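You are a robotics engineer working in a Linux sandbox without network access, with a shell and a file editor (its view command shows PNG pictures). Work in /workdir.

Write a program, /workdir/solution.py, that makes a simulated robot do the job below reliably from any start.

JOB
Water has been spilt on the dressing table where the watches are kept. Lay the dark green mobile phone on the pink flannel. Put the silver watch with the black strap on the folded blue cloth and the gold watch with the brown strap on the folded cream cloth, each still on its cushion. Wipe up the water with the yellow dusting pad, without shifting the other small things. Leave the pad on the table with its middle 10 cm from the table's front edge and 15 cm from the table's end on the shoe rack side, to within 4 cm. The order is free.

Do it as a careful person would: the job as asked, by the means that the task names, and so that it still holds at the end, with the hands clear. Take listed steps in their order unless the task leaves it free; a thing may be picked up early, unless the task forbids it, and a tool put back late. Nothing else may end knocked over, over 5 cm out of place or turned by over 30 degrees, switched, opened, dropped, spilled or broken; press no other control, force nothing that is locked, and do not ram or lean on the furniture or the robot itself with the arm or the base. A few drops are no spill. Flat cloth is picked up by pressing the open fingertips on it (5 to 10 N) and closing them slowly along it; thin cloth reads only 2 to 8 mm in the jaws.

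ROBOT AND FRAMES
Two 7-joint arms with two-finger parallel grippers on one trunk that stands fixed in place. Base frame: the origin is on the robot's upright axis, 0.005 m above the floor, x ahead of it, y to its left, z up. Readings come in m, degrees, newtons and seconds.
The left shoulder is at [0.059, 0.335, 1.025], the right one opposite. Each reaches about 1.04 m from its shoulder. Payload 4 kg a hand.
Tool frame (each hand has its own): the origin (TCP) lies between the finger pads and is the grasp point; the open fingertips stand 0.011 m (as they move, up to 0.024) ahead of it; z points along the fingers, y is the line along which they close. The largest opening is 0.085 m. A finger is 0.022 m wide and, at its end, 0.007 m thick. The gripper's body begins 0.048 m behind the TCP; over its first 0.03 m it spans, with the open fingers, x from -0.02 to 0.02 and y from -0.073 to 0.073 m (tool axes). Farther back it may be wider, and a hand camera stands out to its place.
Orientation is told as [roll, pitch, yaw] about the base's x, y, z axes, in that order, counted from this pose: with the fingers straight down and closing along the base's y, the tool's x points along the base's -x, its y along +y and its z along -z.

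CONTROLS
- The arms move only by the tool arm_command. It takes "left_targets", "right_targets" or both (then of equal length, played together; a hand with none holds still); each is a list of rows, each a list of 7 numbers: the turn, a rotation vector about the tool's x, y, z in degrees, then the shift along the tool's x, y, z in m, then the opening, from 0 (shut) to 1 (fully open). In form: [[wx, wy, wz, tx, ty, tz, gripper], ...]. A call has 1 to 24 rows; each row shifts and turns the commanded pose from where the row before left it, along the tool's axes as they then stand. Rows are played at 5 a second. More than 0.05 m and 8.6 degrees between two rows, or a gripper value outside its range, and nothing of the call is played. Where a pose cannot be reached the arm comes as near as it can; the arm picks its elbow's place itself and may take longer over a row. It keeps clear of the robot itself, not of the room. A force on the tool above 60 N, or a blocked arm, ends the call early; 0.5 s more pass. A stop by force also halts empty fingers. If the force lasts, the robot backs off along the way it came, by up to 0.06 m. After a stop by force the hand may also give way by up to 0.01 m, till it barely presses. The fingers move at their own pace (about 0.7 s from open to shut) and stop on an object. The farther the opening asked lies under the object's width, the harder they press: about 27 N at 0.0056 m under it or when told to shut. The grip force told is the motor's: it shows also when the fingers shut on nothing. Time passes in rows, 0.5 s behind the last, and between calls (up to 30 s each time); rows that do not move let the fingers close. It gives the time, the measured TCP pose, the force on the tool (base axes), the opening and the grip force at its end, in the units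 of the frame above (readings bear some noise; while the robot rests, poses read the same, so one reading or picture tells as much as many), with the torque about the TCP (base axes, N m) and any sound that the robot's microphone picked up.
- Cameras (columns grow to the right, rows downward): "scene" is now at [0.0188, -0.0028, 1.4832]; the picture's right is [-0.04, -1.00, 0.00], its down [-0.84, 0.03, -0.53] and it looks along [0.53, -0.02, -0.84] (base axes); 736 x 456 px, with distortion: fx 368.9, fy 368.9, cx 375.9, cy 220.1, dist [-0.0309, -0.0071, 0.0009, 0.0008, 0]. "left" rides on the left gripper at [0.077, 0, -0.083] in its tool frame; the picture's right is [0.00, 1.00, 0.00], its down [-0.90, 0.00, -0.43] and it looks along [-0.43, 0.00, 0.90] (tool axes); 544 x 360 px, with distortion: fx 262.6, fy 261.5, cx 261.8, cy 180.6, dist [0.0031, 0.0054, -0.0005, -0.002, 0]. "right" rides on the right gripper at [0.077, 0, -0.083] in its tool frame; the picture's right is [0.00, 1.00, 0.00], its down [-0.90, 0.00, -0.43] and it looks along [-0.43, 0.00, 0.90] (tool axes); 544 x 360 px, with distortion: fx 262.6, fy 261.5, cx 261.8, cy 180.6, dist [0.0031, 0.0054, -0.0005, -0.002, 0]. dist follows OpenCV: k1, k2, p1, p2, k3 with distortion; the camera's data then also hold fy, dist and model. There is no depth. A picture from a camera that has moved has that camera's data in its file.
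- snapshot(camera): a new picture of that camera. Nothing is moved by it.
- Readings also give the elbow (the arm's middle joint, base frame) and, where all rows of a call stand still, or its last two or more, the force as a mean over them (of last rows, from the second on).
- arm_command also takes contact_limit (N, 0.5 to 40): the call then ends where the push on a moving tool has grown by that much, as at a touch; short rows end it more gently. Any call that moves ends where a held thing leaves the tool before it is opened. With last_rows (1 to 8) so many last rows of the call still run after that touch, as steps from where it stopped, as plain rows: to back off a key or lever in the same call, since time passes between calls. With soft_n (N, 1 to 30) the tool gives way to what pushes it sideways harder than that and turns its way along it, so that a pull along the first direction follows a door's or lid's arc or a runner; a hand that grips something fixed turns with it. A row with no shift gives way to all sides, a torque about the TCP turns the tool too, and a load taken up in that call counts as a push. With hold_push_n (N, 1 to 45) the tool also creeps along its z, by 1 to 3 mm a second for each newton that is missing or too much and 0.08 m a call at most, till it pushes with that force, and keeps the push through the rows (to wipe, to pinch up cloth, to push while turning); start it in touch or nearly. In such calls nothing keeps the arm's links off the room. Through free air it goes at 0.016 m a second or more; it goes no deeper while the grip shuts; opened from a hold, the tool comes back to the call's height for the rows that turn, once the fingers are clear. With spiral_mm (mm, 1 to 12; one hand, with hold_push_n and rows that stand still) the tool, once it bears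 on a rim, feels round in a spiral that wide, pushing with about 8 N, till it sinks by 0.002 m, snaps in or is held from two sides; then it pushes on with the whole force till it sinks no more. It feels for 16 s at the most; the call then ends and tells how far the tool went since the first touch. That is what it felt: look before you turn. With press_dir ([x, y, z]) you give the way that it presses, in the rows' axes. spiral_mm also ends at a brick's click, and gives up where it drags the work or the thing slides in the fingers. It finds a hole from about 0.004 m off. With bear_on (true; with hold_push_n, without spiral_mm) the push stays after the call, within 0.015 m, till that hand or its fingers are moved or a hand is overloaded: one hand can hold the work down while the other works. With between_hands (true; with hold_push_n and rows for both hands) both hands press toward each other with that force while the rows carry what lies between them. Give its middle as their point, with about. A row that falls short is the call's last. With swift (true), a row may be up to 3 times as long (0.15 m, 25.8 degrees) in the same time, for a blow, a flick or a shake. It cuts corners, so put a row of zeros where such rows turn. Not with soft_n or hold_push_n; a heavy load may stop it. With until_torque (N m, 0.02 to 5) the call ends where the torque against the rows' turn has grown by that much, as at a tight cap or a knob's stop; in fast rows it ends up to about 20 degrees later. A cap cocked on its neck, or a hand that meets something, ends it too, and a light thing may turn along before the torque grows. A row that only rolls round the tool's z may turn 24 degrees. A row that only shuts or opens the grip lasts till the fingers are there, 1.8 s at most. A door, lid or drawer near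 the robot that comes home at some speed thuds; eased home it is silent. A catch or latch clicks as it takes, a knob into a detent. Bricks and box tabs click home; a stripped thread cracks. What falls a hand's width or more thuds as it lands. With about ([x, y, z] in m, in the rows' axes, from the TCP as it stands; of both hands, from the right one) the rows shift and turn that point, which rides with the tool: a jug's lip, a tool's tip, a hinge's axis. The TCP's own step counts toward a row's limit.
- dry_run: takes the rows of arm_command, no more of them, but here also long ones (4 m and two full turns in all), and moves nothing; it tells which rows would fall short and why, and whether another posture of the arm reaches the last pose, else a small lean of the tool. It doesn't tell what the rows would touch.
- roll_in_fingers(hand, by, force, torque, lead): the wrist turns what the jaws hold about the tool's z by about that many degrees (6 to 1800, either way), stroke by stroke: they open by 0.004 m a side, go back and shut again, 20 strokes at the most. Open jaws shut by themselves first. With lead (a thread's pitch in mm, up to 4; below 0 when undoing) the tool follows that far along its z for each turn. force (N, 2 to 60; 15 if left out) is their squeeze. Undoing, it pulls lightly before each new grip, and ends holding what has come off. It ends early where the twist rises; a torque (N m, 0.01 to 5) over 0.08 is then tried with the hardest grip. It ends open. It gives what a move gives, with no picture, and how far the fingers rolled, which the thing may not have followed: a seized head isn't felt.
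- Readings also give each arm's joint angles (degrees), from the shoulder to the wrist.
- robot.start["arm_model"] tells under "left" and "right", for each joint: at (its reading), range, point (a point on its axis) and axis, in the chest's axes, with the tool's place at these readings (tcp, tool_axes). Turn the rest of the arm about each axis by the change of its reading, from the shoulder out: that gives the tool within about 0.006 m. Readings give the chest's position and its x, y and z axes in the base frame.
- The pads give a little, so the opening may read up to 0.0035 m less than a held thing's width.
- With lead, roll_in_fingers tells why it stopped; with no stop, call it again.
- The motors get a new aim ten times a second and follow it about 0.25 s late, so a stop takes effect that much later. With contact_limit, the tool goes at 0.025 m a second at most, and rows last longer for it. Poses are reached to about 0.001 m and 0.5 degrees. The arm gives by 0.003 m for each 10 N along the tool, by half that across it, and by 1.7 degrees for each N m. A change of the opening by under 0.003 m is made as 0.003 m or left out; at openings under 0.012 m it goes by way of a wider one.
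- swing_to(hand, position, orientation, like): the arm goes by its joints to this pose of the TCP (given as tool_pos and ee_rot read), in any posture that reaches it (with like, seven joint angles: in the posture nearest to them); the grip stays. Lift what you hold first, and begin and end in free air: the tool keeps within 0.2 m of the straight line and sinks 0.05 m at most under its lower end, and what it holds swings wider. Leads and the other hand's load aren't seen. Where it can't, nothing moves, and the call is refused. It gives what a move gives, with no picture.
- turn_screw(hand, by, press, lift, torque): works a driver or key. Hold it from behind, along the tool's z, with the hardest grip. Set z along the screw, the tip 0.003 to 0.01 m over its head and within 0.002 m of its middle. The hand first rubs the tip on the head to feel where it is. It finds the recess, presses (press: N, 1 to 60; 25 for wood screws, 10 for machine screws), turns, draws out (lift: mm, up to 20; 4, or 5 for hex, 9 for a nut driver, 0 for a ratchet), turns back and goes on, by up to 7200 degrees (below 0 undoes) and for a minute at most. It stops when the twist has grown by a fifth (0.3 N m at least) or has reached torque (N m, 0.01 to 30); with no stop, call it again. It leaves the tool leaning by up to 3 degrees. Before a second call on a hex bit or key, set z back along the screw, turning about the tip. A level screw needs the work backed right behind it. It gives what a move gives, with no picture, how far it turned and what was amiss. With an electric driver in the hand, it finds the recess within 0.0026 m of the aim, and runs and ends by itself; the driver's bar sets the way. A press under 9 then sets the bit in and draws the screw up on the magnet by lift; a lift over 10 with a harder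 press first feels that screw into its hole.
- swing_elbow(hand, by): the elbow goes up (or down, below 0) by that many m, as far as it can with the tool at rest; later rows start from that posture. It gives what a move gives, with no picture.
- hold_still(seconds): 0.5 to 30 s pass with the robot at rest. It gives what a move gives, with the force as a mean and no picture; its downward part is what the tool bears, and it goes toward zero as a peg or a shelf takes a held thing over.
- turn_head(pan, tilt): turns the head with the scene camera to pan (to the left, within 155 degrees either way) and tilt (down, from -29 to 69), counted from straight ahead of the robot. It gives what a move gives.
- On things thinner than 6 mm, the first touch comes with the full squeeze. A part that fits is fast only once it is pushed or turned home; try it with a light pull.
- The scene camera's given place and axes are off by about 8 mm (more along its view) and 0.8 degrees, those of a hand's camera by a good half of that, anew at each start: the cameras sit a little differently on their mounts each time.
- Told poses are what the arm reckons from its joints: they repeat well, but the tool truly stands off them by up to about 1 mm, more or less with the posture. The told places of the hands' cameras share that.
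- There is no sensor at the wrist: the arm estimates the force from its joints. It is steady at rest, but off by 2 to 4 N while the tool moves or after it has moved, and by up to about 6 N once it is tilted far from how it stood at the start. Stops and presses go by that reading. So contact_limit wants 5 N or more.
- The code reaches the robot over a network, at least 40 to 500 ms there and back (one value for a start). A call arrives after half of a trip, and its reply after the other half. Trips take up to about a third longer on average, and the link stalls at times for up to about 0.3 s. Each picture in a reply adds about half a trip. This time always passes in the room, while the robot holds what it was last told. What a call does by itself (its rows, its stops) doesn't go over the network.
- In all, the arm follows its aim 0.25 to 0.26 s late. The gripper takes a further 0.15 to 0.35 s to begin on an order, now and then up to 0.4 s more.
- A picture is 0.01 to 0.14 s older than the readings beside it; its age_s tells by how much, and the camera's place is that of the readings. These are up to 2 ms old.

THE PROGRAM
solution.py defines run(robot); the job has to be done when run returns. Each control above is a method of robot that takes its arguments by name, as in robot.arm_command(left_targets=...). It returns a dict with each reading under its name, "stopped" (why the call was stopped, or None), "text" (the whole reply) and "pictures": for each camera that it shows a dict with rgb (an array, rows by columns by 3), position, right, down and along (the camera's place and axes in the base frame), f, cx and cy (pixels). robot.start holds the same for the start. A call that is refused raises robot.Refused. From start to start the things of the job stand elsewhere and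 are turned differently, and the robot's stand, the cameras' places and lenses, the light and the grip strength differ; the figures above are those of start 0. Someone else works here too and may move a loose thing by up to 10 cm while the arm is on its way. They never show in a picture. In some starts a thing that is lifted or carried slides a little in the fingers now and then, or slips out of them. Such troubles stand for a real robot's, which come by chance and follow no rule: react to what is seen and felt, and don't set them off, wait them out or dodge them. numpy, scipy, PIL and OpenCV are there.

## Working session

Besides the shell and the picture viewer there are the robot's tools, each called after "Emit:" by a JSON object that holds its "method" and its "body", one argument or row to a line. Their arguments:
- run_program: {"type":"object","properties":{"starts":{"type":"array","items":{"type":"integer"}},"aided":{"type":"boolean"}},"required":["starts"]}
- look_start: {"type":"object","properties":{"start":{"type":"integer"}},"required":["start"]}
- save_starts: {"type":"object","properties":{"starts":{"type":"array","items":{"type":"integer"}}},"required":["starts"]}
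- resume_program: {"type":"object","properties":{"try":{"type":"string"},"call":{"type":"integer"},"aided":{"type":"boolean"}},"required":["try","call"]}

Start 0 reads:
time: 0.0
left_tool_pos: [0.4808, 0.2526, 1.0573]
left_ee_rot: [0.0, -0.1, 0.0]
left_wrist_force: [0.0, 0.0, 0.0]
left_ft_torque: [0.0, 0.0, 0.0]
left_gripper_width: 0.0853
left_grip_force: 0.0
left_joint angles: [-11.8, 19.3, -31.2, 84.0, 10.1, 79.4, 160.2]
left_elbow: [0.192, 0.3641, 1.4231]
right_tool_pos: [0.4355, -0.1464, 1.0679]
right_ee_rot: [0.1, -0.1, 0.1]
right_wrist_force: [0.0, 0.0, 0.0]
right_ft_torque: [0.0, 0.0, 0.0]
right_gripper_width: 0.0853
right_grip_force: 0.1
right_joint angles: [-3.3, 19.4, -41.3, 84.0, 12.8, 81.3, 141.8]
right_elbow: [0.1951, -0.3451, 1.423]
chest position: [-0.0001, -0.0, 1.0249]
chest axes: [[1.0, 0.0, 0.0], [0.0, 1.0, 0.0], [0.0, 0.0, 1.0]]
head pan, tilt: [-2.2, 57.7]
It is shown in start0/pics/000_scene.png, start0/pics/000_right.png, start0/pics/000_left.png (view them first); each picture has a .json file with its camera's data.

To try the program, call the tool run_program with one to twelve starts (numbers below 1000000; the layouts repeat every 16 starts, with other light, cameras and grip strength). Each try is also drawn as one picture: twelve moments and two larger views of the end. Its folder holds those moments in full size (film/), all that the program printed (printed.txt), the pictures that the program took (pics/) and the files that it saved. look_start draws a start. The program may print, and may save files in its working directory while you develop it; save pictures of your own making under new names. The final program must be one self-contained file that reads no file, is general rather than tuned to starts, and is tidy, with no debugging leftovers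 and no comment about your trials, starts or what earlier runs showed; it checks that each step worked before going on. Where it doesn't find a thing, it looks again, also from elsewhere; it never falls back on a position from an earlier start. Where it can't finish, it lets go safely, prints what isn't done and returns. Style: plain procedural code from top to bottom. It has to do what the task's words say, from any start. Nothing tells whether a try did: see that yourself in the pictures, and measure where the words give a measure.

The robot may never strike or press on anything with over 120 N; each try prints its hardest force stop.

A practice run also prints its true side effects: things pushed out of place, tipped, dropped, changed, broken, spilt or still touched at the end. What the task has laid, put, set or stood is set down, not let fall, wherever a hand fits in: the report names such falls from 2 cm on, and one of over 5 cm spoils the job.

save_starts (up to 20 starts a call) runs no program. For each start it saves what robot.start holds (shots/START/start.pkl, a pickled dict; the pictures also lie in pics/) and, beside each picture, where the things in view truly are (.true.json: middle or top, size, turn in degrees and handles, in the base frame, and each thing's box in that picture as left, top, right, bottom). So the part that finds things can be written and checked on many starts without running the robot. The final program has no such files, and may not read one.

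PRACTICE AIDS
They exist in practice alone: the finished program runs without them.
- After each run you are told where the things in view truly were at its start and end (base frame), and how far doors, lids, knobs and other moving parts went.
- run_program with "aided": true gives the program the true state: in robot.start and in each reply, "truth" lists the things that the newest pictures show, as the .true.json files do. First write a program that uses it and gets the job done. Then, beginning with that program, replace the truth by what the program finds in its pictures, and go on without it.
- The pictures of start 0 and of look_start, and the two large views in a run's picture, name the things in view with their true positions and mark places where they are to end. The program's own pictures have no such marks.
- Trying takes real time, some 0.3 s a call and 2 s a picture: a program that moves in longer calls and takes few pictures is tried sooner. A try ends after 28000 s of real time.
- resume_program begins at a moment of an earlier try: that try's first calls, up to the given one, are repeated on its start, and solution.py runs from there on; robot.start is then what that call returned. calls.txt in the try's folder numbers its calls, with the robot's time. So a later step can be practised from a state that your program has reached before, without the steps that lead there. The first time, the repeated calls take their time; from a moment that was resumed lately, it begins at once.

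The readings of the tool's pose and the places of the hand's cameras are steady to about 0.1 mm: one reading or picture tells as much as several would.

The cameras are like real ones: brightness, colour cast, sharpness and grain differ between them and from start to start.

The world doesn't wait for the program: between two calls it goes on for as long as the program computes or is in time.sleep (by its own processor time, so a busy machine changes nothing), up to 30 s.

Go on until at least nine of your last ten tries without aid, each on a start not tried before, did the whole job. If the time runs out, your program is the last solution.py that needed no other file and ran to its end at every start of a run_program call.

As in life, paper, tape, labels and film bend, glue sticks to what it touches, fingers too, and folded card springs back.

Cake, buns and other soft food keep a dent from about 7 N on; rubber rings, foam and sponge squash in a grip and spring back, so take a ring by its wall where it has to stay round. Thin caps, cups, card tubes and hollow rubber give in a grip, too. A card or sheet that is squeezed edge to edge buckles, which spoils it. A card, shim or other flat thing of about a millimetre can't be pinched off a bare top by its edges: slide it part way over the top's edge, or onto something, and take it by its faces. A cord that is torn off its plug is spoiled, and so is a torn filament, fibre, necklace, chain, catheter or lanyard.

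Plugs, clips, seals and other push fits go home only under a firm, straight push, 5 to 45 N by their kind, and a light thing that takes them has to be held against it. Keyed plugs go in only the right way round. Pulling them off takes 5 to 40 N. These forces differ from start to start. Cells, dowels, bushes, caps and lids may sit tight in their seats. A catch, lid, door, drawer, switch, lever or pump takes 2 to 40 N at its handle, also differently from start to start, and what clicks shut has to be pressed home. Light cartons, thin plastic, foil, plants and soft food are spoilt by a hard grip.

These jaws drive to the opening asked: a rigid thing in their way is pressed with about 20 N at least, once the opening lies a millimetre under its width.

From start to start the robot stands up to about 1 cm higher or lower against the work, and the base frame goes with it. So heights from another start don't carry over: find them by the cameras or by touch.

```bash
cd /workdir && ls -laR . | head -50 && cat start0/pics/*.json; nproc; python3 -V
```

```text
.:
total 16
drwxr-xr-x  4 agent agent 4096 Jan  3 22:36 .
drwxr-xr-x 22 root  root  4096 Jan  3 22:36 ..
drwxr-xr-x  2 agent agent 4096 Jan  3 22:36 pics
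drwxr-xr-x  3 agent agent 4096 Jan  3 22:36 start0

./pics:
total 8
drwxr-xr-x 2 agent agent 4096 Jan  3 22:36 .
drwxr-xr-x 4 agent agent 4096 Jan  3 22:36 ..

./start0:
total 12
drwxr-xr-x 3 agent agent 4096 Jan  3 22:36 .
drwxr-xr-x 4 agent agent 4096 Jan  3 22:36 ..
drwxr-xr-x 2 agent agent 4096 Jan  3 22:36 pics

./start0/pics:
total 1076
drwxr-xr-x 2 agent agent   4096 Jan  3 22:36 .
drwxr-xr-x 3 agent agent   4096 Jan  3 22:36 ..
-rw-r--r-- 1 agent agent    274 Jan  1  1970 000_left.json
-rw-r--r-- 1 agent agent 286184 Jan  1  1970 000_left.png
-rw-r--r-- 1 agent agent    275 Jan  1  1970 000_right.json
-rw-r--r-- 1 agent agent 277765 Jan  1  1970 000_right.png
-rw-r--r-- 1 agent agent    278 Jan  1  1970 000_scene.json
-rw-r--r-- 1 agent agent 512641 Jan  1  1970 000_scene.png
{"position": [0.4044, 0.2545, 1.1399], "right": [0.0003, 1.0, -0.0018], "down": [0.9025, 0.0005, 0.4308], "along": [0.4308, -0.0018, -0.9025], "f": 262.6, "cx": 261.8, "cy": 180.6, "fy": 261.5, "dist": [0.0031, 0.0054, -0.0005, -0.002, 0], "model": "radial", "age_s": 0.021}{"position": [0.3578, -0.1461, 1.1511], "right": [-0.0005, 1.0, -0.0005], "down": [0.9025, 0.0007, 0.4306], "along": [0.4306, -0.0003, -0.9025], "f": 262.6, "cx": 261.8, "cy": 180.6, "fy": 261.5, "dist": [0.0031, 0.0054, -0.0005, -0.002, 0], "model": "radial", "age_s": 0.05}{"position": [0.0188, -0.0028, 1.4832], "right": [-0.0376, -0.9993, 0.0], "down": [-0.8444, 0.0318, -0.5348], "along": [0.5344, -0.0201, -0.845], "f": 368.9, "cx": 375.9, "cy": 220.1, "fy": 368.9, "dist": [-0.0309, -0.0071, 0.0009, 0.0008, 0], "model": "radial", "age_s": 0.051}2
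Python 3.13.15
```

View /workdir/start0/pics/000_scene.png

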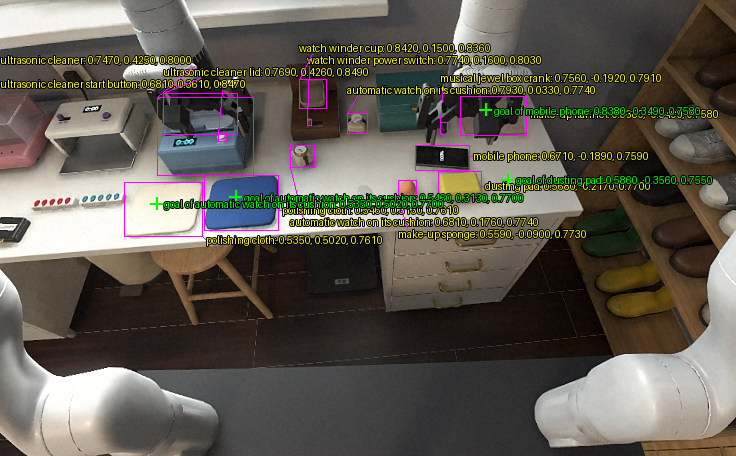

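View /workdir/start0/pics/000_right.png

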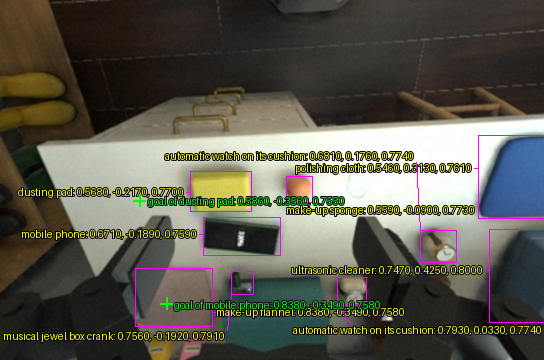

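View /workdir/start0/pics/000_left.png

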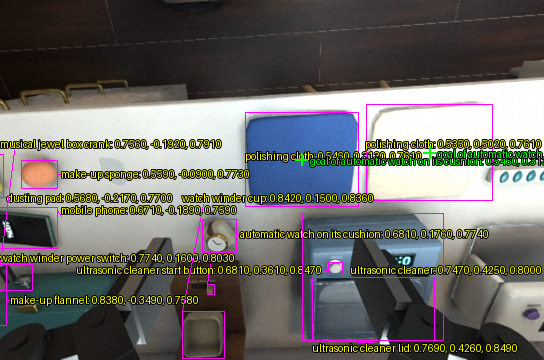

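Emit:
{"method": "save_starts", "body": {
  "starts": [0,1,2,3,4,5,6,7,8,9,10,11,12,13,14,15]
}}

```text
shots/0: start.pkl, pics/000_scene.true.json, pics/000_right.true.json, pics/000_left.true.json
shots/1: start.pkl, pics/000_scene.true.json, pics/000_right.true.json, pics/000_left.true.json
shots/2: start.pkl, pics/000_scene.true.json, pics/000_right.true.json, pics/000_left.true.json
shots/3: start.pkl, pics/000_scene.true.json, pics/000_right.true.json, pics/000_left.true.json
shots/4: start.pkl, pics/000_scene.true.json, pics/000_right.true.json, pics/000_left.true.json
shots/5: start.pkl, pics/000_scene.true.json, pics/000_right.true.json, pics/000_left.true.json
shots/6: start.pkl, pics/000_scene.true.json, pics/000_right.true.json, pics/000_left.true.json
shots/7: start.pkl, pics/000_scene.true.json, pics/000_right.true.json, pics/000_left.true.json
shots/8: start.pkl, pics/000_scene.true.json, pics/000_right.true.json, pics/000_left.true.json
shots/9: start.pkl, pics/000_scene.true.json, pics/000_right.true.json, pics/000_left.true.json
shots/10: start.pkl, pics/000_scene.true.json, pics/000_right.true.json, pics/000_left.true.json
shots/11: start.pkl, pics/000_scene.true.json, pics/000_right.true.json, pics/000_left.true.json
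shots/12: start.pkl, pics/000_scene.true.json, pics/000_right.true.json, pics/000_left.true.json
shots/13: start.pkl, pics/000_scene.true.json, pics/000_right.true.json, pics/000_left.true.json
shots/14: start.pkl, pics/000_scene.true.json, pics/000_right.true.json, pics/000_left.true.json
shots/15: start.pkl, pics/000_scene.true.json, pics/000_right.true.json, pics/000_left.true.json
```

```bash
cd /workdir && ls shots/0 shots/0/pics; cat shots/0/pics/000_scene.true.json; python3 -c "
import pickle
s=pickle.load(open('shots/0/start.pkl','rb'))
for k,v in s.items():
    if k=='pictures':
        for c,p in v.items(): print(c,{a:(b.shape if a=='rgb' else b) for a,b in p.items()})
    else: print(k,':',v)
"; pip list 2>/dev/null
```

```text
shots/0:
pics
start.pkl

shots/0/pics:
000_left.json
000_left.png
000_left.true.json
000_right.json
000_right.png
000_right.true.json
000_scene.json
000_scene.png
000_scene.true.json
{"time_s": 0.0, "things": [{"name": "mobile phone", "centre": [0.671, -0.189, 0.759], "size": [0.068, 0.14, 0.009], "yaw": -8.0, "tilt": 0, "foot_top_z": [0.755, 0.764], "box": [415, 145, 469, 170]}, {"name": "make-up flannel", "centre": [0.838, -0.349, 0.758], "corners": [[0.756, -0.265, 0.758], [0.751, -0.433, 0.758], [0.917, -0.437, 0.758], [0.924, -0.27, 0.758]], "top_z": 0.761, "own_corners": [[0.751, -0.433, 0.758], [0.917, -0.437, 0.758], [0.924, -0.27, 0.758], [0.756, -0.265, 0.758]], "lies_open": 1.0, "box": [460, 96, 526, 135]}, {"name": "automatic watch on its cushion", "centre": [0.793, 0.033, 0.774], "size": [0.046, 0.052, 0.039], "yaw": 172.0, "tilt": 0, "foot_top_z": [0.755, 0.794], "box": [347, 113, 367, 133]}, {"name": "polishing cloth", "centre": [0.546, 0.313, 0.761], "size": [0.142, 0.162, 0.012], "yaw": 3.0, "tilt": 0, "foot_top_z": [0.755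, 0.767], "box": [204, 175, 278, 230]}, {"name": "automatic watch on its cushion", "centre": [0.681, 0.176, 0.774], "size": [0.046, 0.052, 0.039], "yaw": 124.0, "tilt": 0, "foot_top_z": [0.755, 0.794], "box": [290, 145, 314, 167]}, {"name": "polishing cloth", "centre": [0.535, 0.502, 0.761], "size": [0.142, 0.162, 0.012], "yaw": 3.0, "tilt": 0, "foot_top_z": [0.755, 0.767], "box": [124, 182, 202, 236]}, {"name": "dusting pad", "centre": [0.568, -0.217, 0.77], "corners": [[0.595, -0.171, 0.77], [0.535, -0.174, 0.77], [0.54, -0.263, 0.77], [0.6, -0.26, 0.77]], "top_z": 0.785, "box": [438, 171, 481, 200]}, {"name": "dressing table", "top": [0.715, 0.603, 0.755], "size": [0.54, 2.16], "yaw": 3.0}, {"name": "ultrasonic cleaner start button", "centre": [0.681, 0.361, 0.847], "handles": [[0.681, 0.361, 0.851]], "moves": "slides", "axis": [0.0, 0.0, -1.0], "now": -0.0, "shut_open": [0.0, 0.004], "box": [218, 133, 226, 141]}, {"name": "make-up sponge", "centre": [0.559, -0.09, 0.773], "corners": [[0.567, -0.071, 0.768], [0.543, -0.078, 0.772], [0.549, -0.107, 0.769], [0.581, -0.098, 0.775]], "top_z": 0.794, "box": [398, 180, 416, 198]}, {"name": "ultrasonic cleaner lid", "centre": [0.769, 0.426, 0.849], "handles": [[0.704, 0.422, 0.859]], "moves": "turns", "axis": [-0.06, 1.0, 0.0], "pivot": [0.842, 0.43, 0.849], "now": -0.0, "shut_open": [0.0, 100.0], "box": [163, 93, 237, 134]}, {"name": "watch winder power switch", "centre": [0.774, 0.16, 0.803], "handles": [[0.774, 0.16, 0.805]], "moves": "slides", "axis": [0.06, -1.0, 0.0], "now": 0.0, "shut_open": [0.0, 0.028], "box": [307, 119, 311, 125]}, {"name": "ultrasonic cleaner", "centre": [0.747, 0.425, 0.8], "size": [0.196, 0.203, 0.09], "yaw": -87.0, "tilt": 0, "foot_top_z": [0.755, 0.845], "box": [157, 97, 253, 175]}, {"name": "musical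 jewel box crank", "centre": [0.756, -0.192, 0.791], "handles": [[0.746, -0.199, 0.791]], "moves": "turns", "axis": [1.0, 0.06, 0.0], "pivot": [0.78, -0.175, 0.791], "now": 0.0, "shut_open": [0.0, 360.0], "box": [440, 122, 447, 134]}, {"name": "watch winder cup", "centre": [0.842, 0.15, 0.836], "moves": "turns", "axis": [-0.47, -0.03, 0.88], "pivot": [0.846, 0.15, 0.827], "now": -0.0, "shut_open": [0.0, 360.0], "box": [299, 79, 326, 108]}]}stopped : None
text : time: 0.0
left_tool_pos: [0.4808, 0.2526, 1.0573]
left_ee_rot: [0.0, -0.1, 0.0]
left_wrist_force: [0.0, 0.0, 0.0]
left_ft_torque: [0.0, 0.0, 0.0]
left_gripper_width: 0.0853
left_grip_force: 0.0
left_joint angles: [-11.8, 19.3, -31.2, 84.0, 10.1, 79.4, 160.2]
left_elbow: [0.192, 0.3641, 1.4231]
right_tool_pos: [0.4355, -0.1464, 1.0679]
right_ee_rot: [0.1, -0.1, 0.1]
right_wrist_force: [0.0, 0.0, 0.0]
right_ft_torque: [0.0, 0.0, 0.0]
right_gripper_width: 0.0853
right_grip_force: 0.1
right_joint angles: [-3.3, 19.4, -41.3, 84.0, 12.8, 81.3, 141.8]
right_elbow: [0.1951, -0.3451, 1.423]
chest position: [-0.0001, -0.0, 1.0249]
chest axes: [[1.0, 0.0, 0.0], [0.0, 1.0, 0.0], [0.0, 0.0, 1.0]]
head pan, tilt: [-2.2, 57.7]
time : 0.0
left_tool_pos : [0.4808, 0.2526, 1.0573]
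left_ee_rot : [0.0, -0.1, 0.0]
left_wrist_force : [0.0, 0.0, 0.0]
left_ft_torque : [0.0, 0.0, 0.0]
left_gripper_width : 0.0853
left_grip_force : 0.0
left_joint angles : [-11.8, 19.3, -31.2, 84.0, 10.1, 79.4, 160.2]
left_elbow : [0.192, 0.3641, 1.4231]
right_tool_pos : [0.4355, -0.1464, 1.0679]
right_ee_rot : [0.1, -0.1, 0.1]
right_wrist_force : [0.0, 0.0, 0.0]
right_ft_torque : [0.0, 0.0, 0.0]
right_gripper_width : 0.0853
right_grip_force : 0.1
right_joint angles : [-3.3, 19.4, -41.3, 84.0, 12.8, 81.3, 141.8]
right_elbow : [0.1951, -0.3451, 1.423]
chest position : [-0.0001, -0.0, 1.0249]
chest axes : [[1.0, 0.0, 0.0], [0.0, 1.0, 0.0], [0.0, 0.0, 1.0]]
head pan, tilt : [-2.2, 57.7]
scene {'position': array([ 0.0188, -0.0028,  1.4832]), 'right': array([-0.0376, -0.9993,  0.    ]), 'down': array([-0.8444,  0.0318, -0.5348]), 'along': array([ 0.5344, -0.0201, -0.845 ]), 'f': 368.9, 'cx': 375.9, 'cy': 220.1, 'fy': 368.9, 'dist': array([-0.0309, -0.0071,  0.0009,  0.0008,  0.    ]), 'model': 'radial', 'age_s': 0.051, 'rgb': (456, 736, 3)}
right {'position': array([ 0.3578, -0.1461,  1.1511]), 'right': array([-5.e-04,  1.e+00, -5.e-04]), 'down': array([9.025e-01, 7.000e-04, 4.306e-01]), 'along': array([ 4.306e-01, -3.000e-04, -9.025e-01]), 'f': 262.6, 'cx': 261.8, 'cy': 180.6, 'fy': 261.5, 'dist': array([ 0.0031,  0.0054, -0.0005, -0.002 ,  0.    ]), 'model': 'radial', 'age_s': 0.05, 'rgb': (360, 544, 3)}
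left {'position': array([0.4044, 0.2545, 1.1399]), 'right': array([ 3.0e-04,  1.0e+00, -1.8e-03]), 'down': array([9.025e-01, 5.000e-04, 4.308e-01]), 'along': array([ 0.4308, -0.0018, -0.9025]), 'f': 262.6, 'cx': 261.8, 'cy': 180.6, 'fy': 261.5, 'dist': array([ 0.0031,  0.0054, -0.0005, -0.002 ,  0.    ]), 'model': 'radial', 'age_s': 0.021, 'rgb': (360, 544, 3)}
arm_model : {'left': {'at': [-11.75, 19.34, -31.19, 83.95, 10.06, 79.44, 160.15], 'range': [[-175.0, 175.0], [-126.0, 126.0], [-175.0, 175.0], [2.0, 145.0], [-175.0, 175.0], [-117.0, 117.0], [-175.0, 175.0]], 'point': [[0.06, 0.33, -0.1284], [0.0589, 0.3353, 0.0], [0.1258, 0.3557, 0.1985], [0.1921, 0.3639, 0.3981], [0.3829, 0.2884, 0.3612], [0.4809, 0.2529, 0.3419], [0.481, 0.2527, 0.1744]], 'axis': [[0.0, 0.0, -1.0], [-0.2037, 0.979, 0.0], [0.3242, 0.0675, 0.9436], [0.3041, 0.9371, -0.1715], [0.9249, -0.3335, -0.1824], [0.3393, 0.9407, 0.0002], [0.001, -0.0001, -1.0]], 'slides': [False, False, False, False, False, False, False], 'tcp': [0.4811, 0.2527, 0.0324], 'tool_axes': [[-1.0, -0.0003, -0.001], [-0.0003, 1.0, -0.0001], [0.001, -0.0001, -1.0]]}, 'right': {'at': [-3.26, 19.41, -41.26, 84.03, 12.78, 81.26, 141.76], 'range': [[-175.0, 175.0], [-126.0, 126.0], [-175.0, 175.0], [2.0, 145.0], [-175.0, 175.0], [-117.0, 117.0], [-175.0, 175.0]], 'point': [[0.06, -0.33, -0.1284], [0.0597, -0.3354, 0.0], [0.1291, -0.3457, 0.1984], [0.1952, -0.3447, 0.3983], [0.3532, -0.2119, 0.3683], [0.4353, -0.1469, 0.3524], [0.4354, -0.1465, 0.1849]], 'axis': [[0.0, 0.0, 1.0], [0.0569, 0.9984, 0.0], [-0.3317, 0.0189, -0.9432], [-0.5783, 0.7859, 0.2191], [-0.7758, -0.6128, 0.1503], [-0.6198, 0.7848, 0.0004], [-0.0011, -0.0014, 1.0]], 'slides': [False, False, False, False, False, False, False], 'tcp': [0.4355, -0.1463, 0.0429], 'tool_axes':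 [[-1.0, -0.0011, -0.0011], [-0.0011, 1.0, 0.0014], [0.0011, 0.0014, -1.0]]}}
```

```bash
cd /workdir && mkdir -p dev && cat > dev/mont.py <<'E'
import pickle,numpy as np,cv2,sys
for g in range(4):
    ims=[]
    for i in range(4*g,4*g+4):
        s=pickle.load(open(f'shots/{i}/start.pkl','rb'))
        im=s['pictures']['scene']['rgb'][:330,:,::-1].copy()
        im=cv2.resize(im,None,fx=1.3,fy=1.3,interpolation=cv2.INTER_CUBIC)
        cv2.putText(im,str(i),(10,30),0,1,(0,255,0),2)
        ims.append(im)
    cv2.imwrite(f'dev/m{g}.png',np.vstack([np.hstack(ims[:2]),np.hstack(ims[2:])]))
E
python3 dev/mont.py
```

```text
(no output)
```

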